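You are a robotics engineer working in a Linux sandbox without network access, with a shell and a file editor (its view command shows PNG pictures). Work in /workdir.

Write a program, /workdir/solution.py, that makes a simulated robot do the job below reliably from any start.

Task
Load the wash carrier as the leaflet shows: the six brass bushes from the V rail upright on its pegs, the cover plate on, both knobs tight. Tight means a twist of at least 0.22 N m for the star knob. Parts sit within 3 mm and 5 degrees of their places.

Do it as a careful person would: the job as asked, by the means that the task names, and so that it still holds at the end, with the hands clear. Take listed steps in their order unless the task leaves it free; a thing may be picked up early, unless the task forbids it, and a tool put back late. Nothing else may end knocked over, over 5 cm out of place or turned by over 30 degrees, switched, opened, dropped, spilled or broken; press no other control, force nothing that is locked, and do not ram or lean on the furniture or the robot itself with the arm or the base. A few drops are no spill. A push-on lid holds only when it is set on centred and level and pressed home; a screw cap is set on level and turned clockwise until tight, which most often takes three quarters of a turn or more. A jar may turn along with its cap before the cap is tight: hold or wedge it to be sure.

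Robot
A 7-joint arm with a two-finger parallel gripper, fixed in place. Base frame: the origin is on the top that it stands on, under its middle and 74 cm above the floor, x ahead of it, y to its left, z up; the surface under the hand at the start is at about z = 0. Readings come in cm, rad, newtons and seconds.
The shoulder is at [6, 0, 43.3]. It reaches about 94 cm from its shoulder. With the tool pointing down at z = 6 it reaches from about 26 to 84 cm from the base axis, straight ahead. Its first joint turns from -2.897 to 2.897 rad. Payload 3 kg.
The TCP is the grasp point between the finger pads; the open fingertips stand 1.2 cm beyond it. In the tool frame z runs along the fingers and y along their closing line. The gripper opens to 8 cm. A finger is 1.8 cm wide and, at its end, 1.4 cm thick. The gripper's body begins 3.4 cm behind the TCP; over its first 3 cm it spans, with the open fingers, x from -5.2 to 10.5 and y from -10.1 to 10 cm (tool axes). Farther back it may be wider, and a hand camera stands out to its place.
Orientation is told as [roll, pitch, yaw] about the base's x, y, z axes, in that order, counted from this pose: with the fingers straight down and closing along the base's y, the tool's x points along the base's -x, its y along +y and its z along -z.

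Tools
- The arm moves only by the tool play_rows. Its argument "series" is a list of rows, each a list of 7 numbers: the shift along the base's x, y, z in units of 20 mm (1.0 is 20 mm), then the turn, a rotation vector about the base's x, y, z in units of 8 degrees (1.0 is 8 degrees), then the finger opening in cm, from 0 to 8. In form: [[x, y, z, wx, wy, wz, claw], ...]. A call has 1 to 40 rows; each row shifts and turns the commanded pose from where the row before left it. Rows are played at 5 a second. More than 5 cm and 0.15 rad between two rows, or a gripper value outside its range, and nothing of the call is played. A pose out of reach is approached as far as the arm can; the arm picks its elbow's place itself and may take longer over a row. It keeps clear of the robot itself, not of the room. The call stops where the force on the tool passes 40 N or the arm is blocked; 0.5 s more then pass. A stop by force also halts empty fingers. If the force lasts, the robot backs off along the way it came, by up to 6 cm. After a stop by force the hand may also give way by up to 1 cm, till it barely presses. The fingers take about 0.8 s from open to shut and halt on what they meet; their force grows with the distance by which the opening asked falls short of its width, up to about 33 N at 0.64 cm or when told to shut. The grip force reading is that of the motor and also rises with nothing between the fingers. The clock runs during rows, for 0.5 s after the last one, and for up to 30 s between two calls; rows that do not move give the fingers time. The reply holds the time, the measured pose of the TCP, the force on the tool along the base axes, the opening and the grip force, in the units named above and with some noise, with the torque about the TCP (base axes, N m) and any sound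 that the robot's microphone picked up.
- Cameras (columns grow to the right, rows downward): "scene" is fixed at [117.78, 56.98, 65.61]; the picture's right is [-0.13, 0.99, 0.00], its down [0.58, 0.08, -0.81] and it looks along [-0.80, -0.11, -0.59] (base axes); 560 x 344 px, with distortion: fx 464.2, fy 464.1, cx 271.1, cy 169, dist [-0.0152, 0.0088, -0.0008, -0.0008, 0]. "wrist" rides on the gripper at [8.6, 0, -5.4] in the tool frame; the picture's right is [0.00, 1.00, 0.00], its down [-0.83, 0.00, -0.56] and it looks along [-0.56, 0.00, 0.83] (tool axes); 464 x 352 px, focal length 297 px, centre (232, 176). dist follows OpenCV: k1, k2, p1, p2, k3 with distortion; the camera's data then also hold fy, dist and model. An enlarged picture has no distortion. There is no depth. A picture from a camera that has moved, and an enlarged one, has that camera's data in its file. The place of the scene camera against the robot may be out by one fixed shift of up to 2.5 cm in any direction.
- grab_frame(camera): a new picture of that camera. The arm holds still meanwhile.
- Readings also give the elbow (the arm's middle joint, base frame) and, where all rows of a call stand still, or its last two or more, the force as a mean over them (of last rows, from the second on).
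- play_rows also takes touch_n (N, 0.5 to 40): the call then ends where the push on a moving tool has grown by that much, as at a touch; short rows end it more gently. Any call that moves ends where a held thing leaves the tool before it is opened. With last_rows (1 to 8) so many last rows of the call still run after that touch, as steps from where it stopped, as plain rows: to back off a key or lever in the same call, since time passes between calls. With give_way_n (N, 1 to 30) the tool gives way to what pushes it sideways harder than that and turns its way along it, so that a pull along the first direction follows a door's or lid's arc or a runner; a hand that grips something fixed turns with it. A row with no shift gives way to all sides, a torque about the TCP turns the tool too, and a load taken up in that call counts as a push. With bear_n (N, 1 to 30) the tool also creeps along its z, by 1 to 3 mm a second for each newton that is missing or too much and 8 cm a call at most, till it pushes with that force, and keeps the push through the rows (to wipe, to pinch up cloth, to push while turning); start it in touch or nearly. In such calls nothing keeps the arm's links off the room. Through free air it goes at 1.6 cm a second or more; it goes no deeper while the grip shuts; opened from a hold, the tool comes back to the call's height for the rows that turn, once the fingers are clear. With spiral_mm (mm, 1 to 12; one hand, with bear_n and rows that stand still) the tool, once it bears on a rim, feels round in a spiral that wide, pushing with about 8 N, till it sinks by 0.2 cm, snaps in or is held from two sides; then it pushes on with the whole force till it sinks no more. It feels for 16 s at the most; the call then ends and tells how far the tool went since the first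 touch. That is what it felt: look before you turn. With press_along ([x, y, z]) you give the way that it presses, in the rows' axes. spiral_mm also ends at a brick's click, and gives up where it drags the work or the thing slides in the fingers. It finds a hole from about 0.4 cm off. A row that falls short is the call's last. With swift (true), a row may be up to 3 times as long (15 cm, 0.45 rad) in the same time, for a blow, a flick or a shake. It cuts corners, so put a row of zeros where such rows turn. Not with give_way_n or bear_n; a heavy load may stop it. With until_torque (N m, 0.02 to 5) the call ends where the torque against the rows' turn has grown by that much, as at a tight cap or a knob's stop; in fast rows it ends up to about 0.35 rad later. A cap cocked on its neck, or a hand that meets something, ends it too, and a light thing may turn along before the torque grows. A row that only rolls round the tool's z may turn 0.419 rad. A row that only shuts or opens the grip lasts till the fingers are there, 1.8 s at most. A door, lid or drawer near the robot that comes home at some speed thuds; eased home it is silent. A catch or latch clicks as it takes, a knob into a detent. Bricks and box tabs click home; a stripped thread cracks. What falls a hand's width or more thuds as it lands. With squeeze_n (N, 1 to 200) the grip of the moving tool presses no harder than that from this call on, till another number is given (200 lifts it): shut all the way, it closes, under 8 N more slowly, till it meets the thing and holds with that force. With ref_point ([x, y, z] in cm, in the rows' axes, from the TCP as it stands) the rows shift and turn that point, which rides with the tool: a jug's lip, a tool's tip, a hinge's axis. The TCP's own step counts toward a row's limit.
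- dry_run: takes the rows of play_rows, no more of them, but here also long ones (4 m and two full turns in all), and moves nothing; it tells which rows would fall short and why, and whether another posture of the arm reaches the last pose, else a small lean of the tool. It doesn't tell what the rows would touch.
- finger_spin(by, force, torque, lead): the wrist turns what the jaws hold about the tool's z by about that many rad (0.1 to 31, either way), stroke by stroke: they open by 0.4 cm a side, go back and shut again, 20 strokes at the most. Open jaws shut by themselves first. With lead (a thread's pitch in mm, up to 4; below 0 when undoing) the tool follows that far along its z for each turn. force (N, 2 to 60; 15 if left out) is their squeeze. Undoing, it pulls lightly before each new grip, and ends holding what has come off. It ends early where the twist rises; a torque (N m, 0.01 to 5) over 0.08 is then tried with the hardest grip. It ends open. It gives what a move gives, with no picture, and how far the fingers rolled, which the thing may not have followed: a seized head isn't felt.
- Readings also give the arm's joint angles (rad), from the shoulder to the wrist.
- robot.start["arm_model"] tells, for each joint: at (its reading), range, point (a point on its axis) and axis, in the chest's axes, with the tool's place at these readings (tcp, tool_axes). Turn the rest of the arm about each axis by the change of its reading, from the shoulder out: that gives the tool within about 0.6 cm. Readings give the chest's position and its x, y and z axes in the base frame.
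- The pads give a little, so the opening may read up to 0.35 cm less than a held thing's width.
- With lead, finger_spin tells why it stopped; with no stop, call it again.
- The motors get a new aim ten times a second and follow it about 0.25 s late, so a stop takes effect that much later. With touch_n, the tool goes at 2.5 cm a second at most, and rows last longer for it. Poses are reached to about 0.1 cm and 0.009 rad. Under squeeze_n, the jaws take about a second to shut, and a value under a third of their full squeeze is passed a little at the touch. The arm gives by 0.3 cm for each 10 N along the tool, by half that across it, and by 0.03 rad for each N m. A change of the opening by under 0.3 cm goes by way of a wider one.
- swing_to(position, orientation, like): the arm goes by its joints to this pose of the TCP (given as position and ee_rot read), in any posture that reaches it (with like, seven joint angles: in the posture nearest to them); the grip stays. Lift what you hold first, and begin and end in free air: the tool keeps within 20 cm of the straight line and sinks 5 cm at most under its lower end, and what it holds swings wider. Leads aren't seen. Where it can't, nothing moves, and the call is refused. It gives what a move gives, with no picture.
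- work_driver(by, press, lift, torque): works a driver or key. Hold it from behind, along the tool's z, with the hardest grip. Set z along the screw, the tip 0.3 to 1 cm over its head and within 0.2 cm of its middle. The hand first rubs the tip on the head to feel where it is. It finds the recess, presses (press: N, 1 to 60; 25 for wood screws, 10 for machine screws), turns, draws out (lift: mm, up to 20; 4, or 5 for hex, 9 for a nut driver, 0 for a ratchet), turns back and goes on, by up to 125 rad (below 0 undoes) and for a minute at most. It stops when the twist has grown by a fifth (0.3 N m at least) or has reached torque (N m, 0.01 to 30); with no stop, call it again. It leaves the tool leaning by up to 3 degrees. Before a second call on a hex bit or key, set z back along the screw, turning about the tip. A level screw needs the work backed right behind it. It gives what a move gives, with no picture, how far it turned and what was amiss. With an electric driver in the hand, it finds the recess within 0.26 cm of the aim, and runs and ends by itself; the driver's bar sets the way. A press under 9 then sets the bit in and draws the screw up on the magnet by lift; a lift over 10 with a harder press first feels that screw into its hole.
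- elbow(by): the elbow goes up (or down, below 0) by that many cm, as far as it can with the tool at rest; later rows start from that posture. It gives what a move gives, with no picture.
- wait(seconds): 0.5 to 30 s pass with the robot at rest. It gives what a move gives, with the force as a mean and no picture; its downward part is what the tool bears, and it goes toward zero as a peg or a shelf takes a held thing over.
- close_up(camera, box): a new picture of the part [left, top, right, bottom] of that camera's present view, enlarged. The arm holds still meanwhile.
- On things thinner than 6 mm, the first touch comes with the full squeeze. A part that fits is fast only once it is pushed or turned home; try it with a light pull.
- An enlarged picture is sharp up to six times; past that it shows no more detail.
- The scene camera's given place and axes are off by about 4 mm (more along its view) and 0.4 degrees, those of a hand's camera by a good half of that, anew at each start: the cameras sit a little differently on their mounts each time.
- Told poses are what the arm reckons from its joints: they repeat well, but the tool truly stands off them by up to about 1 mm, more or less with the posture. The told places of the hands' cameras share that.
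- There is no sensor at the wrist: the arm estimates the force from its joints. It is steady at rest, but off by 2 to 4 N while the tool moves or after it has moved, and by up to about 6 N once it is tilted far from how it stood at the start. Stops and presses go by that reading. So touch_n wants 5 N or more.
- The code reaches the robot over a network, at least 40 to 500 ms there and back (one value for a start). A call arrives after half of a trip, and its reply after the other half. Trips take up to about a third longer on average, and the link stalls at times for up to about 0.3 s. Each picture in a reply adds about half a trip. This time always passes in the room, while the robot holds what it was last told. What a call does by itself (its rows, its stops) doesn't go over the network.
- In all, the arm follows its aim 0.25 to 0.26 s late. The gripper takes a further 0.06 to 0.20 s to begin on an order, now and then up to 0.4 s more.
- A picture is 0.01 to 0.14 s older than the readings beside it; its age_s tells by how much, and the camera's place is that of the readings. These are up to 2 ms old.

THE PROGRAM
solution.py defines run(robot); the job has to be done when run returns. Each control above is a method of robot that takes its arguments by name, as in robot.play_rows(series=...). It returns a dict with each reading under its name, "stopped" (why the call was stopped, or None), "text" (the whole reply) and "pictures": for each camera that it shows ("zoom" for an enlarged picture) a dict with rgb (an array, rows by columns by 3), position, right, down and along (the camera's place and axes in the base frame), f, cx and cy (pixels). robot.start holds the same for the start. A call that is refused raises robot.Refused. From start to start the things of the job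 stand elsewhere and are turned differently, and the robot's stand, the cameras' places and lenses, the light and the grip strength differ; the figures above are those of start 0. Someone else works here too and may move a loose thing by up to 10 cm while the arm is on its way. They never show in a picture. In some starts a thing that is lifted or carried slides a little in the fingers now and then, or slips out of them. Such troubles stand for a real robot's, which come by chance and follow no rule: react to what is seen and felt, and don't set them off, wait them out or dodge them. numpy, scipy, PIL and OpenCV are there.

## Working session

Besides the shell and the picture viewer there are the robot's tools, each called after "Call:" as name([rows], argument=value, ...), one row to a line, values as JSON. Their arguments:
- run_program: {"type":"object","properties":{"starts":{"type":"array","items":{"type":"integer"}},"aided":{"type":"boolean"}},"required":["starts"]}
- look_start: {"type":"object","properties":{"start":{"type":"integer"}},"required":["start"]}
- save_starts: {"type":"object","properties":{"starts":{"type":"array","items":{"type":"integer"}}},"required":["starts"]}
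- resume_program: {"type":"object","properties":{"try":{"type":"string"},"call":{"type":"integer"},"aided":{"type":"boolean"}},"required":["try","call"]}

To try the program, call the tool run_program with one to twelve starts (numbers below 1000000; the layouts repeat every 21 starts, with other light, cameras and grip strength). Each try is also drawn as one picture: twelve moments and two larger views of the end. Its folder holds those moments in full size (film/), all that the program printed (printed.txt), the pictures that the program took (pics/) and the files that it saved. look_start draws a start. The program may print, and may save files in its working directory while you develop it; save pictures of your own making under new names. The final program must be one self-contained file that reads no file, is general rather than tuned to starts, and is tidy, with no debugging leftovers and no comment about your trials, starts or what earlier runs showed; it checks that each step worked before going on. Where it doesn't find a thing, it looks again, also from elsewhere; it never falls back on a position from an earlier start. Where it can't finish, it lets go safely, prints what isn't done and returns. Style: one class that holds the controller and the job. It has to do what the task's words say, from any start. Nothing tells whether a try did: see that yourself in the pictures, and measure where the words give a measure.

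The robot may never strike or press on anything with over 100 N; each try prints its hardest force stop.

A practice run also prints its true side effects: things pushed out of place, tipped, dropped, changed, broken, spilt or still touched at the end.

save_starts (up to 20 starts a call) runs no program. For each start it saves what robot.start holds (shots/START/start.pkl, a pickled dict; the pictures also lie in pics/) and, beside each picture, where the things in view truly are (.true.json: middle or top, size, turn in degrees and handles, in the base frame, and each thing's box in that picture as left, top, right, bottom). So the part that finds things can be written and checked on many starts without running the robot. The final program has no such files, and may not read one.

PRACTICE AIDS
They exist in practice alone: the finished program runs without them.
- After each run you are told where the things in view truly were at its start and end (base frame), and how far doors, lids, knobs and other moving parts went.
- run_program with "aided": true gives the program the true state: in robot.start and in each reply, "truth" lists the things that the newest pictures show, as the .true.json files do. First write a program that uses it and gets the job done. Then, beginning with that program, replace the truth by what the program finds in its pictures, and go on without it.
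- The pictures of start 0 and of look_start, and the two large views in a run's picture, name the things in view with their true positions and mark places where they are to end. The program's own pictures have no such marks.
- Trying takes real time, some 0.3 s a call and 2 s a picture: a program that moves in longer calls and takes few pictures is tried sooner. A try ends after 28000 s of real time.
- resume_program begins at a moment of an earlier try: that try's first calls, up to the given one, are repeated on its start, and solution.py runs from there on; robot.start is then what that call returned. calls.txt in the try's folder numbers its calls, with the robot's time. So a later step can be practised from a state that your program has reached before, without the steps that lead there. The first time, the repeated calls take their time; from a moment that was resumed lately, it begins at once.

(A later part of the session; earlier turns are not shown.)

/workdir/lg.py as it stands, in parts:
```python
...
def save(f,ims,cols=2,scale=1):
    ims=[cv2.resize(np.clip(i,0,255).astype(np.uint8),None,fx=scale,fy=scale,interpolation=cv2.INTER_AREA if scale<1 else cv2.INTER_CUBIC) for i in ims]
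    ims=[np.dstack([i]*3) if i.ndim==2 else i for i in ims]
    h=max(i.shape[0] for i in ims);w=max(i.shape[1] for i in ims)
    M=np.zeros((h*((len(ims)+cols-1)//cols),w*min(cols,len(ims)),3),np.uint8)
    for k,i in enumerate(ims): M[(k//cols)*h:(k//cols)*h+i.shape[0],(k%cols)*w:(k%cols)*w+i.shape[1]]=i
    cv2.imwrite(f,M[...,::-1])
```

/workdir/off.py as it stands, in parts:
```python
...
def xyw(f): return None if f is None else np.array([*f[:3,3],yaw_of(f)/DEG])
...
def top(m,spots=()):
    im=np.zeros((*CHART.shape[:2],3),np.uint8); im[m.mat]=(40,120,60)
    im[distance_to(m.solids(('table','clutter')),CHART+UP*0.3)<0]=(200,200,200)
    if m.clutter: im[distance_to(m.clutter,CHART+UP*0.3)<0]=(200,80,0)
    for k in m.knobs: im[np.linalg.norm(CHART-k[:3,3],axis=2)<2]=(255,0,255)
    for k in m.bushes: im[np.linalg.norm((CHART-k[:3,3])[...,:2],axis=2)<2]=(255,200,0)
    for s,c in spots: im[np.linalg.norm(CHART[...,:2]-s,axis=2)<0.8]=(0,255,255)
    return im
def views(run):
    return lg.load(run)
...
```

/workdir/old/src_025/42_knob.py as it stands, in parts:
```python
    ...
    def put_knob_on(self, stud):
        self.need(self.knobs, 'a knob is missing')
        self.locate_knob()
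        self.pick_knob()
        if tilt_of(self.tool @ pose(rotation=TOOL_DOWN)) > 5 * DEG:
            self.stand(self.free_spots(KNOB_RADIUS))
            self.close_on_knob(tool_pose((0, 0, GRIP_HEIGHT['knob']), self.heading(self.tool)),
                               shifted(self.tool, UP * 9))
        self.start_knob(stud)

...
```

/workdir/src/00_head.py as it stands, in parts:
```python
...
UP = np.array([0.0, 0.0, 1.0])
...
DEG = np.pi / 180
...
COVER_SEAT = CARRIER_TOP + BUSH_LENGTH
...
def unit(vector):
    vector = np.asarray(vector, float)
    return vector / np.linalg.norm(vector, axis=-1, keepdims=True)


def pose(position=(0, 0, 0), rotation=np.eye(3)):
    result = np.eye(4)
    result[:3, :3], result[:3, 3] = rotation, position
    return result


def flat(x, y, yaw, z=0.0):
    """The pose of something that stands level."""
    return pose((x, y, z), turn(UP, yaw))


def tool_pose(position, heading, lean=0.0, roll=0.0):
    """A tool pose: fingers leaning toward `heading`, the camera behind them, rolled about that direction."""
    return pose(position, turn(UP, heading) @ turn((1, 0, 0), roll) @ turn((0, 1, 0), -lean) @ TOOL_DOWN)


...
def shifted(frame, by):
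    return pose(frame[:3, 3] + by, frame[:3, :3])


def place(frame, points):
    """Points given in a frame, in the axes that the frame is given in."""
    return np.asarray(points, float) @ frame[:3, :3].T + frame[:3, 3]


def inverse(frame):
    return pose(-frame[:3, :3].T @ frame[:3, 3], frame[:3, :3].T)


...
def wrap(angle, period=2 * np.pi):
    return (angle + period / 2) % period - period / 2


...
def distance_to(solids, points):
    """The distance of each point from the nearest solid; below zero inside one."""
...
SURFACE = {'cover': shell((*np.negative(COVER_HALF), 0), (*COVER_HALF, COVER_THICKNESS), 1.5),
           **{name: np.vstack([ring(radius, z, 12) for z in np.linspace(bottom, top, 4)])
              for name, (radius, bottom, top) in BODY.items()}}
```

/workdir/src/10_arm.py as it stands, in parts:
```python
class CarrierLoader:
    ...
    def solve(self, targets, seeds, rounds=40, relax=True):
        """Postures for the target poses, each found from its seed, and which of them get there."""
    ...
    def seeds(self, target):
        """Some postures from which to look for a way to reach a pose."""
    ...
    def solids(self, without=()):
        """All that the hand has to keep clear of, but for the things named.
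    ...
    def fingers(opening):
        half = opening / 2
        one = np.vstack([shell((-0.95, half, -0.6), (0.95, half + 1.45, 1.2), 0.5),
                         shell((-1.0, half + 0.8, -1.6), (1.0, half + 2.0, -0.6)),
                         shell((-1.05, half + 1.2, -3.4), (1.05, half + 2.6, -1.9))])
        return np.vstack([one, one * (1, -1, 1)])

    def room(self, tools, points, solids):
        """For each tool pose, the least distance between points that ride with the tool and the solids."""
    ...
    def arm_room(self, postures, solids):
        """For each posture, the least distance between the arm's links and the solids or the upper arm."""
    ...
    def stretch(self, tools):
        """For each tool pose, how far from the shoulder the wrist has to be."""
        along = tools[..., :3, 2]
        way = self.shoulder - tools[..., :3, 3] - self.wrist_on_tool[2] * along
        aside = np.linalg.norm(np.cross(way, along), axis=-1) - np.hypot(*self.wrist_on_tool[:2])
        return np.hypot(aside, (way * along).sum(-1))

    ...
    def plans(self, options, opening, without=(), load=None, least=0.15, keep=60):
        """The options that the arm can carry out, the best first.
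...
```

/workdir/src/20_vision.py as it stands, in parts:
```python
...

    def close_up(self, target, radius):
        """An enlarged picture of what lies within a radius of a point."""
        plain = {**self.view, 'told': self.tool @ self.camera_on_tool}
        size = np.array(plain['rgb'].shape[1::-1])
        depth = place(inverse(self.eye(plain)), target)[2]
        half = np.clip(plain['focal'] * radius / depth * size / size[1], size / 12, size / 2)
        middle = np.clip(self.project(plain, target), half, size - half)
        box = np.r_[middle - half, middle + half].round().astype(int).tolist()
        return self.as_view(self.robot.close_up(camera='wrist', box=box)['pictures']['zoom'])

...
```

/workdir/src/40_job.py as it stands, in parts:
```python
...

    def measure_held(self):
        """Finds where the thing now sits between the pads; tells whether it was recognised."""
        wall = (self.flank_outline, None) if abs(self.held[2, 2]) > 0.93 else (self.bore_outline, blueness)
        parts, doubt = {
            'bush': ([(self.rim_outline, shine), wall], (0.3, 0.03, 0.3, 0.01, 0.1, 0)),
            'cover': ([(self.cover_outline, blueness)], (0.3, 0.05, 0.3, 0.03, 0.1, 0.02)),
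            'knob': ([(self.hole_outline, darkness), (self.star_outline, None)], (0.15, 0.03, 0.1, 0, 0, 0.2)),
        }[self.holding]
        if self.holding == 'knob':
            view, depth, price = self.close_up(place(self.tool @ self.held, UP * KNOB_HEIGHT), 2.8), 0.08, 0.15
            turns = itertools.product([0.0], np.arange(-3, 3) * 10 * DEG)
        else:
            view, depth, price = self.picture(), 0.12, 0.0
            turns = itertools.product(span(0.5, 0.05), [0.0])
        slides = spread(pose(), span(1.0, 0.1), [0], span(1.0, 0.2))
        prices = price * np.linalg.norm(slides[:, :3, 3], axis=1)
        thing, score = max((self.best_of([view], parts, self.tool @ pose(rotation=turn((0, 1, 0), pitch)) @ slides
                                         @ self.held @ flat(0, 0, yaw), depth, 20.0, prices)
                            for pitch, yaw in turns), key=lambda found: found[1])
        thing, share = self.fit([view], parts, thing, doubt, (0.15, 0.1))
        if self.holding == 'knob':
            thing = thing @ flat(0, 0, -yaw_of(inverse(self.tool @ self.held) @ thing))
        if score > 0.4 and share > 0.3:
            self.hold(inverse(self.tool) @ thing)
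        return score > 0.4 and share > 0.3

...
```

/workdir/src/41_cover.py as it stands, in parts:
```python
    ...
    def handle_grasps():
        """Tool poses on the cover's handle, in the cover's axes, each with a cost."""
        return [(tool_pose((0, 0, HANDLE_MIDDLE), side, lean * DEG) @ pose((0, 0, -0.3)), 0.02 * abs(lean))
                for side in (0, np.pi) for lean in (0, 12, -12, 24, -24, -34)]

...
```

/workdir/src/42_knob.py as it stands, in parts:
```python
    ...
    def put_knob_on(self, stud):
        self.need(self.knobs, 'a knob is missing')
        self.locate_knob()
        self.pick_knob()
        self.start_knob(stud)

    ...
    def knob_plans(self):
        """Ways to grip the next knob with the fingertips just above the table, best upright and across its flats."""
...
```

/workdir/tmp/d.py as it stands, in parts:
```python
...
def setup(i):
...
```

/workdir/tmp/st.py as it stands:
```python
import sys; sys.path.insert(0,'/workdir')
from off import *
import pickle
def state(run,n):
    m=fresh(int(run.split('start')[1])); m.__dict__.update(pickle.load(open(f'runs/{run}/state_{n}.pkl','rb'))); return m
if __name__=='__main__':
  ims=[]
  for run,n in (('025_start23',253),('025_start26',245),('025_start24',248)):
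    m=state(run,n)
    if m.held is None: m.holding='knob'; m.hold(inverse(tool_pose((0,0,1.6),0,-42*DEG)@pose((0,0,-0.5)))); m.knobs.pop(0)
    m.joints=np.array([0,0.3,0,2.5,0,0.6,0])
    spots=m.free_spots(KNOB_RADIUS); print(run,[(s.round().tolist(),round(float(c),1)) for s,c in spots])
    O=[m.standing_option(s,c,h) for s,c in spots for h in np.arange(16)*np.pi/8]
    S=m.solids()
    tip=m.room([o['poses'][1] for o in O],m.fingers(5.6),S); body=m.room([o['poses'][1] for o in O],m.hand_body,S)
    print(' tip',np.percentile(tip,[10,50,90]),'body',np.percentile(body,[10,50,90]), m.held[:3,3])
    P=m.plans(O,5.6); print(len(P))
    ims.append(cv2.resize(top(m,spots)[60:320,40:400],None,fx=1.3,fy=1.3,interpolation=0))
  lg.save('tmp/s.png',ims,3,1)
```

```bash
cd /workdir && grep -H "held bush\|held cover" runs/026*/log.txt | python3 -c "
import sys,re,collections
D=collections.defaultdict(list)
for l in sys.stdin:
    m=re.search(r'moved \[(.*?)\] ([\d.]+)',l)
    v=[float(x) for x in m.group(1).split()]
    D[l.split('/')[1]].append('%s%.1f/%.0f'%('c' if 'cover' in l else '',(v[0]**2+v[2]**2)**.5,float(m.group(2))))
for k,v in D.items(): print(k,' '.join(v))
"; for i in 21 22 24 25 26 27 28 30 32 38 40; do grep -m1 "take<pick_lying\|grip<take" runs/026_start$i/log.txt | cut -c1-170; done
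```

```text
026_start21 0.3/0 0.3/1 0.2/0 0.2/1 0.3/0 0.2/1 0.2/2 0.2/1 0.2/0 0.2/1 0.1/0 0.2/1 c0.0/0 c0.0/0
026_start22 0.5/7 0.0/0 0.3/0 0.1/0 0.3/0 0.3/2 0.3/0 0.2/4 0.1/2 0.2/2 0.7/6 0.2/1 0.1/0 0.2/0 c0.1/0 c0.0/0 c0.0/1
026_start24 0.1/0 0.2/0 0.1/0 0.2/1 0.1/0 0.3/1 0.0/2 0.2/1 0.2/0 0.2/0 0.1/0 0.2/0 c0.1/0 c0.0/0
026_start25 0.1/0 0.2/0 0.1/0 0.2/0 0.1/0 0.3/0 0.3/4 0.5/0 0.3/1 0.1/0 0.1/0 0.2/0 0.1/1
026_start26 0.1/0 0.3/1 0.1/0 0.3/1 0.1/0 0.3/0 0.2/0 0.3/1 0.1/0 0.3/1 0.1/0 0.3/0 c0.1/0 c0.1/0
026_start27 0.1/0 0.0/0 0.1/0 0.3/1 0.2/1 0.4/0 1.1/7 0.1/0 0.4/0 0.1/0 0.4/1 0.1/0 0.4/0 c0.1/0 c0.0/0 c0.0/1
026_start28 0.1/0 0.2/1 0.1/0 0.3/0 0.1/0 0.3/0 0.1/0 0.2/1 0.1/0 0.3/0 0.1/1 0.3/1 c0.0/0 c0.0/0 c0.0/0
026_start30 0.2/0 0.2/0 0.1/1 0.3/0 0.1/0 0.3/0 0.0/1 0.3/1 0.3/1 0.3/1 0.2/1 0.2/1 c0.1/0 c0.0/0
026_start32 0.1/0 0.3/0 0.2/1 0.4/0 0.2/0 0.3/0 0.4/7 0.1/0 0.3/0 0.3/7 0.1/0 0.1/0 0.1/0 0.3/0 c0.1/0 c0.0/0
026_start38 0.0/0 0.2/0 0.1/0 0.2/0 0.1/0 0.2/0 0.1/0 0.2/0 0.1/0 0.3/0 0.1/0 0.2/0 c0.2/0 c0.1/1
026_start40 0.1/0 0.3/0 0.1/0 0.3/0 0.2/4 0.3/1 0.2/3 0.2/0 0.1/0 0.2/0 0.1/0 0.3/0 c0.0/0 c0.0/0
32 85s play_ grip<take  p [37.6, 58.85, 6.37] r [   0.11  -30.08 -135.22] f [-0.6, 0.5, -0.2] gap 5.29 33.2 
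44 88s play_ grip<take  p [51.79, -44.84, 6.3] r [ -0.11 -30.14 134.93] f [-0.8, 1.5, -1.7] gap 5.29 25.8 
31 64s play_ grip<take  p [22.66, -9.38, 1.75] r [  0.    29.91 -49.79] f [0.1, -0.4, 1.0] gap 3.34 31.0 
29 59s play_ grip<take  p [51.78, -44.73, 6.4] r [ -0.11 -30.37 135.22] f [-3.3, -0.3, 1.2] gap 5.29 28.0 
27 56s play_ grip<take  p [58.9, -37.58, 6.28] r [  0.   -29.97 135.5 ] f [0.5, -1.1, 0.8] gap 5.29 40.0 
26 55s play_ grip<take  p [68.28, 4.89, 6.36] r [  -0.11  -30.02 -179.68] f [0.3, 0.9, 0.0] gap 5.28 44.4 
31 65s play_ grip<take  p [27.57, -6.59, 1.78] r [   0.     29.91 -100.78] f [-1.3, 1.1, -1.9] gap 3.36 22.4 
27 53s play_ grip<take  p [55.16, -41.24, 6.46] r [  0.11 -29.97 134.82] f [-3.3, -1.2, 4.4] gap 5.29 23.0 
31 67s play_ grip<take  p [16.05, -19.02, 1.77] r [  0.    29.79 -99.81] f [0.3, -1.1, -0.4] gap 3.43 21.0 
34 83s play_ grip<take  p [58.85, -37.65, 6.37] r [ -0.11 -29.97 134.99] f [-2.1, 4.4, 2.3] gap 5.3 25.1 
43 108s play_ grip<take  p [68.25, 15.05, 6.38] r [  0.11 -30.19 179.91] f [-1.5, -1.6, 1.3] gap 5.28 33.2 
```

```bash
cd /workdir && grep -n "== \|SETBACK" runs/026_start25/log.txt | sed -n 8,20p; ls runs/026_start25 | head -40 | tr '\n' ' '; cat > tmp/a.py <<'E'
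import sys; sys.path.insert(0,'/workdir'); sys.path.insert(0,'/workdir/tmp')
from st import *
import glob,re
run='026_start25'
ns=sorted(int(re.search(r'state_(\d+)',f).group(1)) for f in glob.glob(f'runs/{run}/state_*.pkl'))
n=int(re.search(r'== (\d+) put_cover_on',open(f'runs/{run}/log.txt').read()).group(1))
m=state(run,n)
print(xyw(m.cover),xyw(m.carrier),xyw(m.rail),[xyw(k) for k in m.knobs])
for s in m.solids(('table','plate','handle')):
    d=distance_to([s],place(m.cover,SURFACE['cover'])).min()
    if d<12: print(round(float(d),1),s[0][:3,3],s[1],s[2])
print([round(float(m.stretch(m.cover@g)),1) for g,c in m.handle_grasps()])
L=views(run)
ims=[cv2.resize(top(m)[60:320,40:400],None,fx=1.3,fy=1.3,interpolation=0)]
for e in L:
    if 'locate_cover' in e[0] or 'survey' in e[0]: ims.append(np.clip(e[1]['rgb']*e[1]['state']['gain'],0,255).astype(np.uint8))
lg.save('tmp/s.png',ims[:6],3,1)
E
python tmp/a.py
```

```text
197:== 134 load_bush (4,)
232:== 162 load_bush (5,)
266:== 189 put_cover_on ()
271:    SETBACK there is no room to slide the cover nearer
272:== 191 let_go ()
275:== 193 survey ()
297:== 198 put_cover_on ()
302:    SETBACK there is no room to slide the cover nearer
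303:== 200 let_go ()
306:== 202 survey ()
328:== 207 put_cover_on ()
333:    SETBACK there is no room to slide the cover nearer
334:== 209 let_go ()
calls.txt film film.png log.pkl log.txt pics printed.txt solution.py state_0.pkl state_105.pkl state_134.pkl state_14.pkl state_162.pkl state_189.pkl state_191.pkl state_193.pkl state_198.pkl state_200.pkl state_202.pkl state_207.pkl state_209.pkl state_211.pkl state_216.pkl state_218.pkl state_22.pkl state_220.pkl state_225.pkl state_227.pkl state_50.pkl state_78.pkl [ 55.56 -68.07   0.    43.85] [ 25.87 -42.71   0.   -32.12] [ 37.48 -30.41   0.   -45.03] [array([  9.5, -28.5,   0. ,   0. ]), array([  2.5, -24. ,   0. ,   0. ])]
-0.7 [ 40.83 -85.85   2.75] [15.48 14.46  2.75] 0.0
8.1 [ 37.48 -30.41   0.5 ] [24.2  4.   0.5] 0.0
8.1 [ 37.48 -30.41   2.1 ] [24.2   2.35  2.1 ] 0.0
8.1 [ 54.37 -47.32   2.27] [0.3  2.   2.27] 0.0
[77.7, 78.4, 77.3, 79.4, 77.4, 77.7, 77.7, 77.3, 78.4, 77.4, 79.4, 80.6]
```

View /workdir/tmp/s.png

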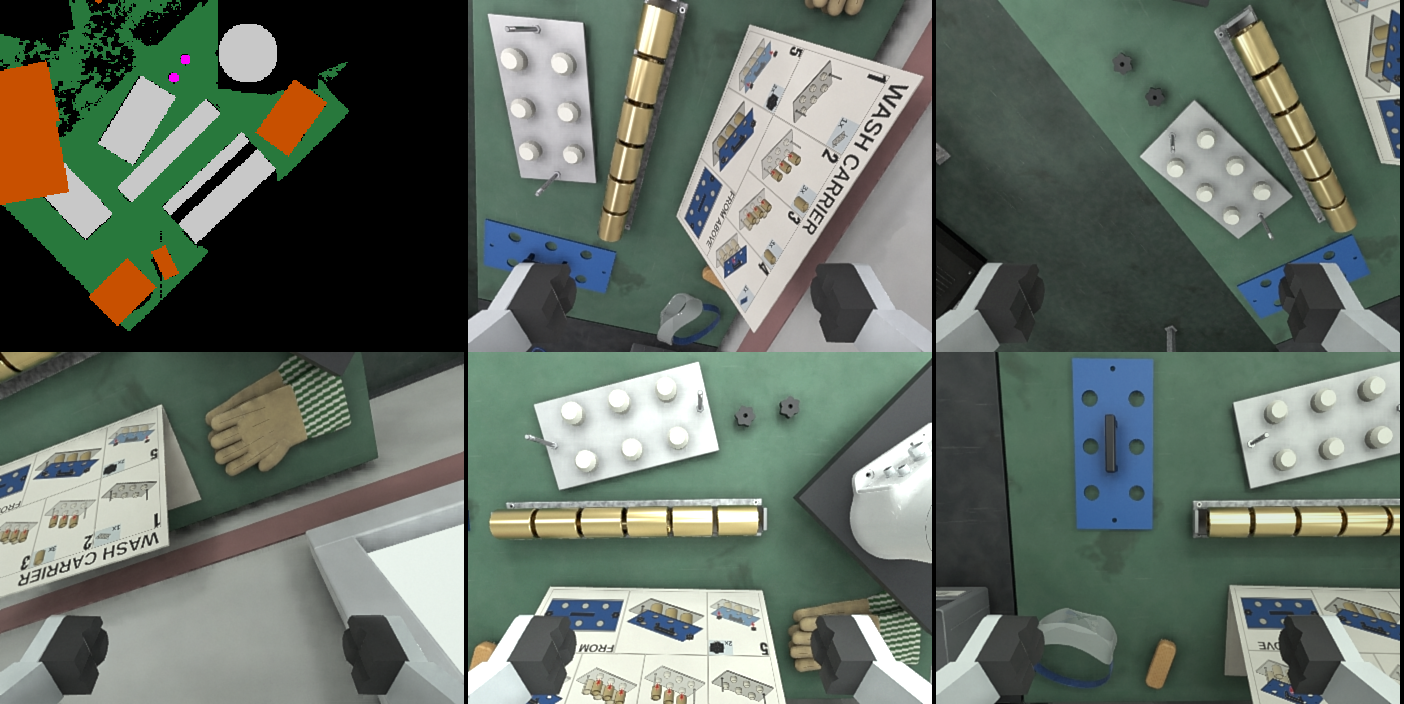

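```bash
cd /workdir && cp -r src old/src_026 && cat tmp/d.py tmp/p.py fake.py | head -120; grep -n "== \|SETBACK" runs/026_start22/log.txt | sed -n 10,24p;  grep -n "== \|SETBACK" runs/026_start21/log.txt | sed -n 10,22p
```

```text
import sys; sys.path.insert(0,'.')
from off import *
import lay
def setup(i):
    m=fresh(i); T=lay.things(i); g=lambda n:[t for t in T if t['name']==n]
    bs=np.array([t['centre'] for t in g('brass bush')]); c=g('wash carrier')[0]
    d=bs[-1]-bs[0]; y=np.round(np.arctan2(d[1],d[0])/(np.pi/4))*np.pi/4
    ax=np.array([np.cos(y),np.sin(y),0]); far=bs[np.argmax(np.linalg.norm(bs[:,:2]-(6,0),axis=1))]; ax*=np.sign(ax[:2]@(far[:2]-(6,0)))
    mid=far-ax*19
    m.rail=flat(*mid[:2],y)
    if place(inverse(m.rail),c['centre'])[1]>0: m.rail=m.rail@flat(0,0,np.pi)
    m.carrier=flat(*c['centre'][:2],yaw_of(m.rail)+wrap(c['yaw']*DEG-yaw_of(m.rail),np.pi))
    cv=g('blue cover plate'); m.cover=flat(*cv[0]['centre'][:2],cv[0]['yaw']*DEG) if cv else None
    lf=g('leaflet'); m.leaflet=flat(*lf[0]['centre'][:2],yaw_of(m.rail)+wrap(lf[0]['yaw']*DEG-yaw_of(m.rail),np.pi))@pose((0,-9.65,0)) if lf else None
    m.knobs=[flat(*k['centre'][:2],k['yaw']*DEG) for k in g('star knob')]; m.filled=list(range(6)); m.clutter=[]
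    return m
def grasps(m,cover,leans,rolls,rise=3,offs=(0,)):
    o=[]
    for side in (0,np.pi):
        for l in leans:
            for r in rolls:
              for off in offs:
                G=tool_pose(place(cover,(off,0,HANDLE_MIDDLE)),yaw_of(cover)+side,l*DEG,r*DEG)
                o.append({'cost':abs(l)*0.02+abs(r)*0.1,'poses':[shifted(G,UP*rise),G],'d':(side>0,l,r,off)})
    return o
if __name__=='__main__':
  for i in range(20):
    m=setup(i)
    if m.cover is None: print(i,'no cover'); continue
    o=m.cover[:3,3]-m.shoulder; r=np.hypot(*o[:2]); rel=abs(wrap(yaw_of(m.cover)-np.arctan2(o[1],o[0]),np.pi))/DEG
    a=m.plans(grasps(m,m.cover,(0,12,-12,24,-24,-34),(0,)),5,('handle',))
    b=m.plans(grasps(m,m.cover,(0,12,-12,24,-24,-34),(0,6,-6,12,-12,18,-18,24,-24,30,-30)),5,('handle',))
    pts=place(m.cover,shell((-15.5,-7.3,0.3),(15.5,7.3,0.3)))
    S_=m.solids(('table','plate','handle')); inward=-unit(o*(1,1,0))
    room=[d for d in np.arange(0,15,0.5) if distance_to(S_,pts+inward*d).min()<0.3]
    print(i,'r %.1f rel %.0f'%(r,rel),'room',room[:1],'| flat',[(p['d'],round(p['cost'],1),round(p['posture'][3],2)) for p in a[:1]],'| rolled',[(p['d'],round(p['cost'],1),round(p['posture'][3],2),round(float(p['room']),1)) for p in b[:2]])
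import sys; sys.path.insert(0,'.'); sys.path.insert(0,'tmp')
from d import *
for i in range(20):
    m=setup(i); m.opening=5.6
    if m.cover is None: m.cover=m.carrier
    s=''
    for j in range(len(m.knobs)):
      for phase in (0,1):
        l=copy.copy(m)
        if phase: l.cover=m.carrier@pose((0,0,COVER_SEAT))
        else: l.filled=[]; l.bushes=[lying(*place(m.rail,(u,0,0))[:2],yaw_of(m.rail),RAIL_AXIS_HEIGHT) for u in (np.arange(6)-2.5)*7.6]
        l.joints=np.array([np.arctan2(m.knobs[0][1,3],m.knobs[0][0,3]-6),0.2,0,2.3,0,0.6,0.5])
        t=time.time(); P=l.knob_plans()
        s+=' | %d %s'%(len(P),[(round(float(p['cost']),1),round(tilt_of(p['poses'][-1]@pose(rotation=TOOL_DOWN))/DEG),round(float(p['room']),1),round(float(p['posture'][4]),1)) for p in P[:1]])
      s+='  ||'
      m.knobs.append(m.knobs.pop(0))
    st=place(m.carrier,np.c_[STUDS,(0,0)])
    S=m.solids(('table','carrier','loaded','studs','plate','handle','rail'))
    rooms=[m.room([tool_pose(p+UP*10.8,h) for h in np.arange(24)*np.pi/12],m.hand_body,S).min() for p in st]
    print(i,s,np.array(rooms))
import numpy as np,json,pickle,sys
from scipy.spatial.transform import Rotation as Rot
class Fake:
    class Refused(Exception): pass
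    def __init__(s,i,S):
        s.S=S; s.start=pickle.load(open(f'shots/{i}/start.pkl','rb')); s.start['truth']=json.load(open(f'shots/{i}/pics/000_scene.true.json'))['things']
        s.r={k:v for k,v in s.start.items() if k not in('arm_model',)}; s.m=None
    def set(s,q):
        T=s.m.chain(np.array([q]))[0][0]; s.r=dict(s.r); s.r['joint angles']=list(q); s.r['position']=T[:3,3].round(2).tolist(); s.r['ee_rot']=Rot.from_matrix(T[:3,:3]@s.S.TOOL_DOWN).as_euler('xyz').round(4).tolist(); return s.r
    def swing_to(s,position,orientation,like): s.nsw=getattr(s,'nsw',0)+1; return s.set(like)
    def play_rows(s,series,**k):
        q=np.array(s.r['joint angles']); T=s.m.chain(q[None])[0][0]
        for r in series:
            T=s.S.pose(T[:3,3]+2*np.array(r[:3]),Rot.from_rotvec(np.radians(8*np.array(r[3:6]))).as_matrix()@T[:3,:3])
            q=s.m.solve(T[None],q[None],5,relax=False)[0][0]
        return s.set(q)
    def dry_run(s,series): return {'text':'ok'}
    def grab_frame(s,camera): return s.r
167:== 99 load_bush (2,)
204:== 129 load_bush (3,)
239:== 157 load_bush (4,)
275:== 185 load_bush (5,)
311:== 214 put_cover_on ()
331:== 218 fetch_cover 
340:== 227 seat_cover ()
355:== 237 put_knob_on (0,)
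369:== 248 start_knob (0,)
385:== 261 put_knob_on (1,)
391:    SETBACK the next knob is out of reach
392:== 264 let_go ()
395:== 266 survey ()
408:== 274 put_knob_on (1,)
415:    SETBACK the next knob is out of reach
293:== 200 put_cover_on ()
336:== 223 fetch_cover 
345:== 232 seat_cover ()
357:== 240 put_knob_on (0,)
372:== 253 start_knob (0,)
386:== 263 put_knob_on (1,)
392:    SETBACK the next knob is out of reach
393:== 266 let_go ()
396:== 268 survey ()
408:== 275 put_knob_on (1,)
415:    SETBACK the next knob is out of reach
416:== 279 let_go ()
419:== 281 survey ()
```

```bash
cd /workdir && cat > tmp/a.py <<'E'
import sys; sys.path.insert(0,'/workdir'); sys.path.insert(0,'/workdir/tmp')
from st import *
ims=[]
for run,n in (('026_start22',274),('026_start21',275)):
    m=state(run,n)
    print(xyw(m.cover),xyw(m.carrier),xyw(m.rail),[xyw(k) for k in m.knobs])
    L=views(run)
    ims.append(cv2.resize(top(m)[60:320,40:400],None,fx=1.3,fy=1.3,interpolation=0))
    E=[e for e in L if int(e[0].split()[0])>n-8]
    for e in (E[0],[e for e in E if 'locate_knob' in e[0]][0]): ims.append(np.clip(e[1]['rgb']*e[1]['state']['gain'],0,255).astype(np.uint8))
lg.save('tmp/s.png',ims[:6],3,1)
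E
python tmp/a.py; python tmp/p.py
```

```text
[ 23.28 -43.8    8.09 132.22] [ 23.28 -43.8    0.   -47.78] [ 37.53 -30.43   0.   -45.21] [array([ 13., -13.,   0.,   0.])]
[42.16 37.16  8.13 30.61] [42.16 37.16  0.   30.61] [23.22 44.68  0.   44.71] [array([21., 23.,  0.,  0.])]
0  | 60 [(1.6, 15, 1.5, 0.7)] | 59 [(2.4, 0, 1.3, -1.1)]  || | 34 [(3.3, 15, 1.9, -0.5)] | 4 [(5.9, 15, 0.2, -0.4)]  || [ 7.77 99.  ]
1  | 12 [(3.6, 42, 0.5, -0.8)] | 26 [(3.6, 42, 0.5, -0.8)]  || | 47 [(2.0, 30, 1.3, 0.3)] | 16 [(3.6, 15, 1.2, -0.5)]  || [10.57 99.  ]
2  | 16 [(6.6, 15, 0.3, 1.5)] | 9 [(7.7, 15, 0.2, -2.3)]  || [ 9.35 99.  ]
3  | 44 [(2.1, 30, 2.2, 0.5)] | 5 [(3.8, 42, 0.6, 0.6)]  || | 13 [(5.4, 30, 0.6, 0.3)] | 0 []  || [ 9. 99.]
4  | 60 [(1.6, 30, 1.3, -0.3)] | 60 [(1.6, 30, 1.3, -0.3)]  || | 58 [(1.8, 30, 1.6, 1.0)] | 36 [(2.7, 42, 1.0, 1.0)]  || [12. 99.]
5  | 7 [(5.8, 42, 0.5, -0.8)] | 13 [(4.9, 42, 0.2, -0.6)]  || | 38 [(2.4, 42, 1.5, 0.3)] | 26 [(2.5, 30, 1.0, -0.3)]  || [ 9.6 99. ]
6  | 60 [(1.6, 15, 1.1, 0.9)] | 47 [(2.0, 42, 1.0, 0.8)]  || | 56 [(1.8, 30, 2.2, -0.9)] | 59 [(1.6, 30, 1.9, -0.2)]  || [12. 99.]
7  | 29 [(3.4, 30, 1.2, 1.1)] | 5 [(8.1, 0, 0.4, -2.3)]  || | 42 [(3.8, 30, 0.7, 1.0)] | 4 [(6.4, 15, 0.6, -2.2)]  || [ 9.26 99.  ]
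8  | 58 [(1.6, 30, 1.3, 0.4)] | 52 [(2.1, 30, 2.0, 1.1)]  || | 60 [(1.6, 30, 2.2, 0.3)] | 60 [(1.6, 30, 2.2, 0.3)]  || [12. 99.]
9  | 60 [(1.8, 30, 2.0, 1.0)] | 51 [(1.8, 30, 1.6, 1.0)]  || | 37 [(2.8, 42, 1.5, -1.2)] | 47 [(2.8, 42, 1.5, -1.2)]  || [ 9.18 99.  ]
10  | 60 [(1.5, 15, 2.6, -0.6)] | 60 [(1.5, 15, 2.6, -0.6)]  || | 49 [(1.7, 30, 1.4, 0.4)] | 19 [(3.5, 30, 1.0, -0.4)]  || [11.08 99.  ]
11  | 23 [(2.6, 30, 1.3, 0.4)] | 1 [(6.0, 0, 0.9, -2.4)]  || | 60 [(1.7, 15, 1.9, 0.9)] | 55 [(2.0, 42, 1.5, 0.7)]  || [ 8.28 99.  ]
12  | 47 [(2.5, 30, 1.2, 0.4)] | 34 [(3.3, 15, 2.6, 0.3)]  || | 2 [(5.1, 42, 0.6, -0.5)] | 2 [(3.3, 42, 1.0, -0.5)]  || [12.01 99.  ]
13  | 47 [(2.0, 30, 2.6, -0.6)] | 44 [(1.9, 30, 1.5, 0.6)]  || | 60 [(1.6, 30, 2.0, 0.6)] | 58 [(2.1, 15, 1.6, -0.8)]  || [ 9.31 99.  ]
14  | 51 [(2.2, 30, 2.0, 0.8)] | 43 [(4.9, 30, 0.7, -1.1)]  || | 43 [(2.0, 42, 1.5, 0.2)] | 36 [(2.1, 30, 1.7, 0.3)]  || [12.09 99.  ]
15  | 58 [(2.2, 15, 3.6, 0.4)] | 49 [(2.2, 15, 1.2, 0.4)]  || | 8 [(2.5, 42, 1.1, -0.4)] | 8 [(2.5, 42, 1.1, -0.4)]  || [12.01 99.  ]
16  | 10 [(2.5, 30, 0.7, 1.2)] | 14 [(3.2, 0, 1.2, 0.2)]  || | 5 [(7.2, 30, 0.2, 0.4)] | 0 []  || [ 6.07 99.  ]
17  | 60 [(2.3, 30, 1.9, -0.8)] | 39 [(3.8, 15, 0.8, 0.4)]  || [10.23 99.  ]
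18  | 24 [(4.3, 15, 1.8, 2.3)] | 3 [(7.3, 15, 0.2, 2.3)]  || | 60 [(1.7, 15, 1.3, -0.5)] | 60 [(1.8, 30, 1.7, 0.9)]  || [ 8.8 99. ]
19  | 6 [(3.3, 15, 0.7, -0.5)] | 18 [(1.9, 0, 0.9, 0.7)]  || | 1 [(6.2, 30, 0.3, 0.5)] | 3 [(6.1, 42, 0.2, 0.6)]  || [ 7.14 99.  ]
```

View /workdir/tmp/s.png

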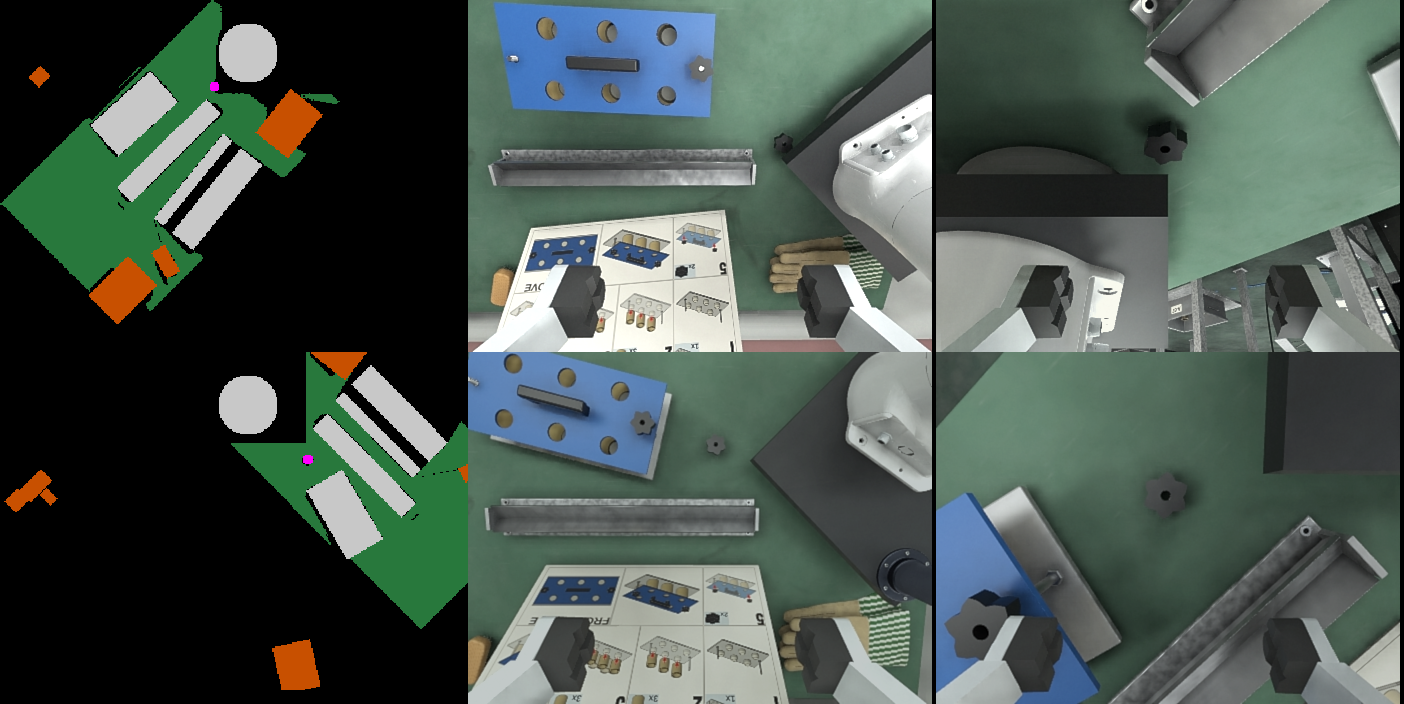

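```bash
cd /workdir && cat > tmp/a.py <<'E'
import sys; sys.path.insert(0,'/workdir'); sys.path.insert(0,'/workdir/tmp')
from st import *
for run,n in (('026_start22',274),('026_start21',275)):
    m=state(run,n); m.joints=np.array([np.arctan2(m.knobs[0][1,3],m.knobs[0][0,3]-6),0.2,0,2.3,0,0.6,0.5])
    k=m.knobs[0]; R=[]
    S=m.solids(('knob','table')); SA=m.solids(('knob',))
    for side in np.arange(48)*7.5:
        for lean in range(-48,31,6):
            l=lean*DEG; h=0.3+1.2*np.cos(l)+0.9*abs(np.sin(l))
            R.append((side,lean,k@tool_pose((0,0,h),side*DEG,l)))
    T=np.array([r[2] for r in R])
    tip=m.room(T,m.fingers(5.0),S); body=m.room(T,m.hand_body,SA); room=np.minimum(tip,body)
    print(run,(room>0.15).sum())
    for i in np.argsort(-room)[:25]:
        sd=m.seeds(T[i]); rng=np.random.default_rng(0); sd2=rng.uniform(m.low+0.1,m.high-0.1,(60,7))
        q,ok=m.solve(np.tile(T[i],(len(sd),1,1)),sd); q2,ok2=m.solve(np.tile(T[i],(60,1,1)),sd2,60)
        a=m.arm_room(q[ok],SA).max() if ok.any() else -9; a2=m.arm_room(q2[ok2],SA) if ok2.any() else np.array([-9])
        print(R[i][:2],'tip %.1f body %.1f'%(tip[i],body[i]),ok.sum(),'%.1f'%a,'| rnd',ok2.sum(),'%.1f'%a2.max(),q2[ok2][a2.argmax()] if ok2.any() else '')
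print(m.low,m.high)
E
python tmp/a.py
```

```text
026_start22 1
(np.float64(315.0), -42) tip 2.4 body 0.3 5 3.9 | rnd 21 3.9 [-1.75  0.83  0.42  2.68 -1.11  0.77  0.65]
(np.float64(307.5), -36) tip 2.0 body 0.0 6 3.7 | rnd 23 3.7 [-1.78  0.79  0.36  2.73 -1.18  0.61  0.75]
(np.float64(315.0), -36) tip 2.3 body 0.0 6 3.5 | rnd 24 3.5 [-1.74  0.79  0.37  2.73 -1.24  0.65  0.73]
(np.float64(307.5), -42) tip 1.8 body -0.2 5 3.1 | rnd 19 3.1 [-1.78  0.82  0.4   2.68 -1.04  0.72  0.66]
(np.float64(315.0), -48) tip 2.2 body -0.2 5 3.0 | rnd 25 3.0 [-1.67  0.85  0.4   2.63 -0.95  0.84  0.56]
(np.float64(255.0), -48) tip 1.1 body -0.3 5 2.3 | rnd 27 2.3 [ 2.74 -0.97  2.56  2.63  1.32  1.15 -0.61]
(np.float64(300.0), -36) tip 1.4 body -0.3 6 3.9 | rnd 24 3.9 [-1.83  0.8   0.35  2.73 -1.13  0.57  0.77]
(np.float64(300.0), -30) tip 1.6 body -0.3 6 3.3 | rnd 25 3.3 [-1.79  0.77  0.28  2.76 -1.31  0.45  0.91]
(np.float64(307.5), -30) tip 2.2 body -0.3 6 3.1 | rnd 28 3.1 [-1.73  0.76  0.28  2.76 -1.35  0.48  0.87]
(np.float64(315.0), -30) tip 2.1 body -0.4 6 2.9 | rnd 29 2.9 [-1.69  0.76  0.29  2.76 -1.39  0.51  0.83]
(np.float64(270.0), -24) tip 0.7 body -0.4 6 3.2 | rnd 34 3.2 [ 2.83 -0.79  2.75  2.78  1.72  0.62 -0.9 ]
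(np.float64(292.5), -30) tip 1.1 body -0.4 6 3.5 | rnd 28 3.5 [ 2.83 -0.79  2.8   2.76  1.38  0.52 -0.9 ]
(np.float64(285.0), -30) tip 0.7 body -0.4 6 3.7 | rnd 28 3.7 [ 2.83 -0.79  2.76  2.75  1.43  0.59 -0.87]
(np.float64(270.0), -30) tip 0.7 body -0.4 6 3.9 | rnd 28 3.9 [ 2.83 -0.82  2.69  2.76  1.55  0.72 -0.8 ]
(np.float64(277.5), -30) tip 0.4 body -0.4 6 3.8 | rnd 28 3.8 [ 2.83 -0.8   2.73  2.75  1.49  0.65 -0.83]
(np.float64(322.5), -36) tip 2.2 body -0.4 6 3.4 | rnd 23 3.4 [-1.71  0.8   0.39  2.72 -1.3   0.69  0.71]
(np.float64(307.5), -48) tip 1.6 body -0.4 5 1.9 | rnd 24 1.9 [-1.73  0.85  0.4   2.63 -0.89  0.81  0.57]
(np.float64(322.5), -30) tip 2.0 body -0.5 6 2.8 | rnd 27 2.8 [-1.65  0.76  0.3   2.76 -1.44  0.55  0.8 ]
(np.float64(300.0), -42) tip 1.2 body -0.5 5 2.4 | rnd 21 2.4 [-1.82  0.82  0.39  2.69 -0.98  0.67  0.67]
(np.float64(277.5), -24) tip 0.6 body -0.5 6 3.2 | rnd 32 3.2 [ 2.83 -0.79  2.78  2.77  1.68  0.56 -0.96]
(np.float64(322.5), -42) tip 2.4 body -0.6 5 4.1 | rnd 20 4.1 [-1.71  0.83  0.43  2.68 -1.17  0.81  0.64]
(np.float64(262.5), -36) tip 0.9 body -0.6 6 4.5 | rnd 28 4.5 [ 2.81 -0.86  2.63  2.72  1.46  0.88 -0.69]
(np.float64(292.5), -24) tip 1.4 body -0.6 6 2.9 | rnd 27 2.9 [-0.66  0.74 -0.05  2.77  1.51  0.22 -1.07]
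(np.float64(285.0), -24) tip 0.9 body -0.7 6 3.1 | rnd 30 3.1 [ 2.83 -0.78  2.81  2.77  1.64  0.51 -1.02]
(np.float64(337.5), -30) tip 1.7 body -0.7 6 2.7 | rnd 26 2.7 [-1.59  0.76  0.32  2.76 -1.56  0.63  0.74]
026_start21 27
(np.float64(195.0), 18) tip 5.8 body 1.0 5 2.8 | rnd 32 2.8 [-0.42  1.11  0.75  2.58 -1.59  0.71 -1.58]
(np.float64(202.5), 18) tip 5.6 body 1.0 6 2.6 | rnd 27 2.6 [-0.32  1.04  0.71  2.58 -1.53  0.66 -1.7 ]
(np.float64(232.5), 18) tip 3.7 body 1.0 4 2.6 | rnd 26 2.6 [-0.06  0.9   0.63  2.57 -1.42  0.63 -2.12]
(np.float64(202.5), 24) tip 5.7 body 0.9 5 1.3 | rnd 28 1.3 [-0.3   1.04  0.71  2.55 -1.33  0.68 -1.86]
(np.float64(232.5), 24) tip 4.1 body 0.8 2 1.3 | rnd 19 1.3 [-0.    0.89  0.62  2.54 -1.22  0.68 -2.26]
(np.float64(52.5), -24) tip 4.1 body 0.8 4 1.3 | rnd 32 1.3 [ 0.55  0.69  0.23  2.61 -0.66  0.34  0.53]
(np.float64(60.0), -18) tip 3.2 body 0.6 6 2.8 | rnd 36 2.8 [ 0.59  0.69  0.17  2.62 -0.98  0.24  0.69]
(np.float64(240.0), 18) tip 3.2 body 0.6 4 2.8 | rnd 24 2.8 [-0.01  0.88  0.61  2.57 -1.43  0.63 -2.22]
(np.float64(187.5), 18) tip 5.9 body 0.6 5 3.1 | rnd 30 3.1 [-0.5   1.17  0.77  2.59 -1.65  0.74 -1.47]
(np.float64(195.0), 24) tip 5.7 body 0.4 5 1.6 | rnd 32 1.6 [-0.39  1.1   0.74  2.56 -1.39  0.69 -1.74]
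(np.float64(22.5), -30) tip 5.6 body 0.4 5 -0.0 | rnd 35 -0.0 [ 0.03  0.85  0.52  2.57 -0.78  0.48  0.92]
(np.float64(15.0), -30) tip 5.7 body 0.4 5 0.5 | rnd 35 0.5 [-0.03  0.87  0.53  2.58 -0.8   0.44  1.02]
(np.float64(60.0), -12) tip 2.9 body 0.4 6 4.0 | rnd 35 4.0 [ 0.61  0.71  0.1   2.61 -1.35  0.14  1.01]
(np.float64(45.0), -24) tip 4.6 body 0.4 4 1.0 | rnd 32 1.0 [ 0.21  0.78  0.45  2.57 -0.97  0.47  0.83]
(np.float64(165.0), 0) tip 4.2 body 0.3 6 4.2 | rnd 31 4.2 [-0.3   1.02  0.7   2.64 -2.09  0.69 -0.55]
(np.float64(30.0), -24) tip 5.6 body 0.3 5 1.0 | rnd 32 1.0 [ 0.12  0.81  0.47  2.59 -0.96  0.41  0.99]
(np.float64(22.5), -24) tip 5.7 body 0.3 6 1.3 | rnd 37 1.3 [ 0.07  0.82  0.47  2.6  -0.97  0.37  1.09]
(np.float64(15.0), -24) tip 5.7 body 0.3 6 1.6 | rnd 38 1.6 [ 0.02  0.84  0.47  2.61 -1.    0.33  1.2 ]
(np.float64(37.5), -24) tip 5.2 body 0.3 5 1.0 | rnd 31 1.0 [ 0.17  0.8   0.46  2.58 -0.96  0.44  0.91]
(np.float64(67.5), -12) tip 2.4 body 0.3 6 4.2 | rnd 30 4.2 [ 0.63  0.7   0.09  2.6  -1.38  0.16  0.93]
(np.float64(247.5), 12) tip 2.4 body 0.3 6 4.2 | rnd 39 4.2 [ 0.09  0.83  0.53  2.59 -1.61  0.51 -2.17]
(np.float64(172.5), 0) tip 4.8 body 0.3 6 4.2 | rnd 33 4.2 [ 2.46 -1.35 -2.31  2.69 -2.17  1.07 -0.93]
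(np.float64(172.5), 6) tip 5.0 body 0.3 6 5.4 | rnd 35 5.4 [-0.22  0.96  0.62  2.6  -1.97  0.51 -0.77]
(np.float64(345.0), 0) tip 4.2 body 0.2 6 4.2 | rnd 31 4.2 [ 0.54  0.75  0.16  2.5  -2.3   0.15 -3.06]
(np.float64(52.5), -18) tip 3.7 body 0.2 6 2.6 | rnd 36 2.6 [ 0.54  0.7   0.19  2.63 -0.95  0.23  0.76]
[-2.86 -1.73 -2.86  0.1  -2.86 -0.58 -3.65] [2.86 1.73 2.86 3.04 2.86 3.12 2.08]
```

```bash
cd /workdir && cat > tmp/mc.py <<'E'
import sys; sys.path.insert(0,'.'); sys.path.insert(0,'tmp')
from d import *
import pickle
def cases(seed=0,per=4):
    rng=np.random.default_rng(seed); out=[]
    for i in range(20):
        m=setup(i)
        for j,k in enumerate(m.knobs):
            n=0
            while n<per:
                a=rng.uniform(0,2*np.pi); p=k[:3,3]+rng.uniform(4,10)*np.array([np.cos(a),np.sin(a),0])
                l=copy.copy(m); l.knobs=[]; l.cover=m.carrier
                if distance_to(l.solids(('table',)),(p+UP)[None])[0]<2.3 or place(inverse(m.rail),p)[1]<-30: continue
                out.append((i,p,rng.uniform(0,1))); n+=1
    return out
def final(i,p,yaw):
    l=setup(i); l.opening=5.6; l.cover=l.carrier@pose((0,0,COVER_SEAT)); l.knobs=[flat(*p[:2],yaw)]; l.knobs_on=[0,1]
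    l.joints=np.array([np.arctan2(p[1],p[0]-6),0.2,0,2.3,0,0.6,0.5]); return l
def rich(m,opening=5.0,raise_=(0,),xs=(0,),step=10):
    S=m.solids(('knob','table')); SA=m.solids(('knob',))
    G=[]
    for side,lean,up,x in itertools.product(np.arange(0,360,step)*DEG,np.array([0,8,-8,16,-16,23,-23,30,-30,-36,-42,-47])*DEG,raise_,xs):
        h=0.3+1.2*np.cos(lean)+0.9*abs(np.sin(lean))+up
        G.append((m.knobs[0]@flat(0,0,side)@tool_pose((x,0,h),0,lean),1.7*abs(lean)+0.5*(lean!=0)+1.5*abs(wrap(side,np.pi/3))+3*up+abs(x)))
    T=np.array([g[0] for g in G]); ok=m.room(T,m.hand_body[::4],SA)>0.15
    O=[]
    for (g,c),o in zip(G,ok):
        if o:
            back=-g[:3,2]; out=unit(back*(1,1,0)+1e-9)
            for a,b in ((UP*4,UP),(back*3+UP*1.5,UP),(back*4,back),(out*3.5+UP*2,UP)):
                near=shifted(g,a); O.append({'cost':c,'poses':[shifted(near,b*9),near,g]})
    return m.plans(O,opening,('knob','table')),ok.sum()
if __name__=='__main__':
    C=cases(); part=int(sys.argv[1]); bad=[0,0,0]; N=0
    for i,p,yaw in C[part::2]:
        l=final(i,p,yaw); N+=1
        P=l.knob_plans()
        if P: continue
        bad[0]+=1; t=time.time()
        P,n=rich(l); t=time.time()-t
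        s='%d %s rich %d/%d %.0fs'%(i,p[:2],len(P),n,t)
        if not P:
            bad[1]+=1; P,n=rich(l,4.6,(0,0.6),(0,0.6,-0.6)); s+=' richer %d/%d'%(len(P),n); bad[2]+=not P
        print(s,[(round(float(q['cost']),1),round(float(q['room']),1)) for q in P[:1]],flush=True)
    print(N,bad)
E
export OMP_NUM_THREADS=1 OPENBLAS_NUM_THREADS=1; (python tmp/mc.py 0 > tmp/mc0.txt & python tmp/mc.py 1 > tmp/mc1.txt; wait); cat tmp/mc0.txt tmp/mc1.txt
```

```text
2 [19.05 -1.81] rich 10/11 1s [(4.4, 0.9)]
3 [13.63 -5.83] rich 0/0 0s richer 0/0 []
5 [14.17 -8.38] rich 5/5 0s [(4.4, 0.8)]
5 [ 10.58 -12.02] rich 6/5 0s [(3.7, 0.7)]
16 [13.74 -5.38] rich 0/0 0s richer 0/0 []
16 [26.3 -5.2] rich 0/4 0s richer 0/53 []
19 [15.63  1.26] rich 0/0 0s richer 0/0 []
76 [7, 4, 4]
7 [17.97 -0.76] rich 0/11 0s richer 4/64 [(11.2, 0.3)]
7 [22.46  7.93] rich 12/58 1s [(7.5, 0.8)]
16 [15.62  1.77] rich 0/0 0s richer 0/0 []
16 [16.03 -2.66] rich 0/0 0s richer 0/0 []
18 [22.77 -1.98] rich 6/47 1s [(8.8, 0.2)]
19 [13.99  6.19] rich 0/0 0s richer 0/0 []
19 [19.47 13.29] rich 3/6 0s [(10.2, 0.2)]
76 [7, 4, 3]
```

```bash
cd /workdir && cat lg.py; cat > tmp/kb.py <<'E'
import sys; sys.path.insert(0,'/workdir')
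from off import *
import glob,pickle,os
out=[]
for r in sorted(glob.glob('runs/02[56]_*')):
    r=os.path.basename(r)
    for e in views(r):
        if e[0].split(' ',1)[-1].startswith('close_up') and any(w in e[0] for w in ('locate_knob','pick_knob','close_on','measure_held','inspect')): out.append((r,e))
pickle.dump(out,open('tmp/knobs.pkl','wb')); print(len(out),collections.Counter(e[0].split(' ')[1] for r,e in out))
sel=[(r,e) for r,e in out if r.startswith('026') and ('pick_knob' in e[0] or 'measure_held' in e[0])]
ims=[]
for r,e in sel[:48]:
    im=np.clip(e[1]['rgb']*e[1]['state']['gain']*1.3,0,255).astype(np.uint8).copy(); cv2.putText(im,r[-2:]+' '+e[0][:3]+e[0][12:20],(3,34),0,1.1,(255,255,0),2); ims.append(im)
lg.save('tmp/s.png',ims,8,0.42)
E
python tmp/kb.py
```

```text
import pickle,numpy as np,cv2
def load(run):
    out=[]
    with open(f'/workdir/runs/{run}/log.pkl','rb') as f:
        while True:
            try: n,v,T=pickle.load(f)
            except EOFError: return out
            v['rgb']=v['rgb'].astype(np.float32); out.append((n,v,T))
def save(f,ims,cols=2,scale=1):
    ims=[cv2.resize(np.clip(i,0,255).astype(np.uint8),None,fx=scale,fy=scale,interpolation=cv2.INTER_AREA if scale<1 else cv2.INTER_CUBIC) for i in ims]
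    ims=[np.dstack([i]*3) if i.ndim==2 else i for i in ims]
    h=max(i.shape[0] for i in ims);w=max(i.shape[1] for i in ims)
    M=np.zeros((h*((len(ims)+cols-1)//cols),w*min(cols,len(ims)),3),np.uint8)
    for k,i in enumerate(ims): M[(k//cols)*h:(k//cols)*h+i.shape[0],(k%cols)*w:(k%cols)*w+i.shape[1]]=i
    cv2.imwrite(f,M[...,::-1])
166 Counter({'close_up<locate_knob': 66, 'close_up<measure_held': 45, 'close_up<close_on_knob': 30, 'close_up<pick_knob': 25})
```

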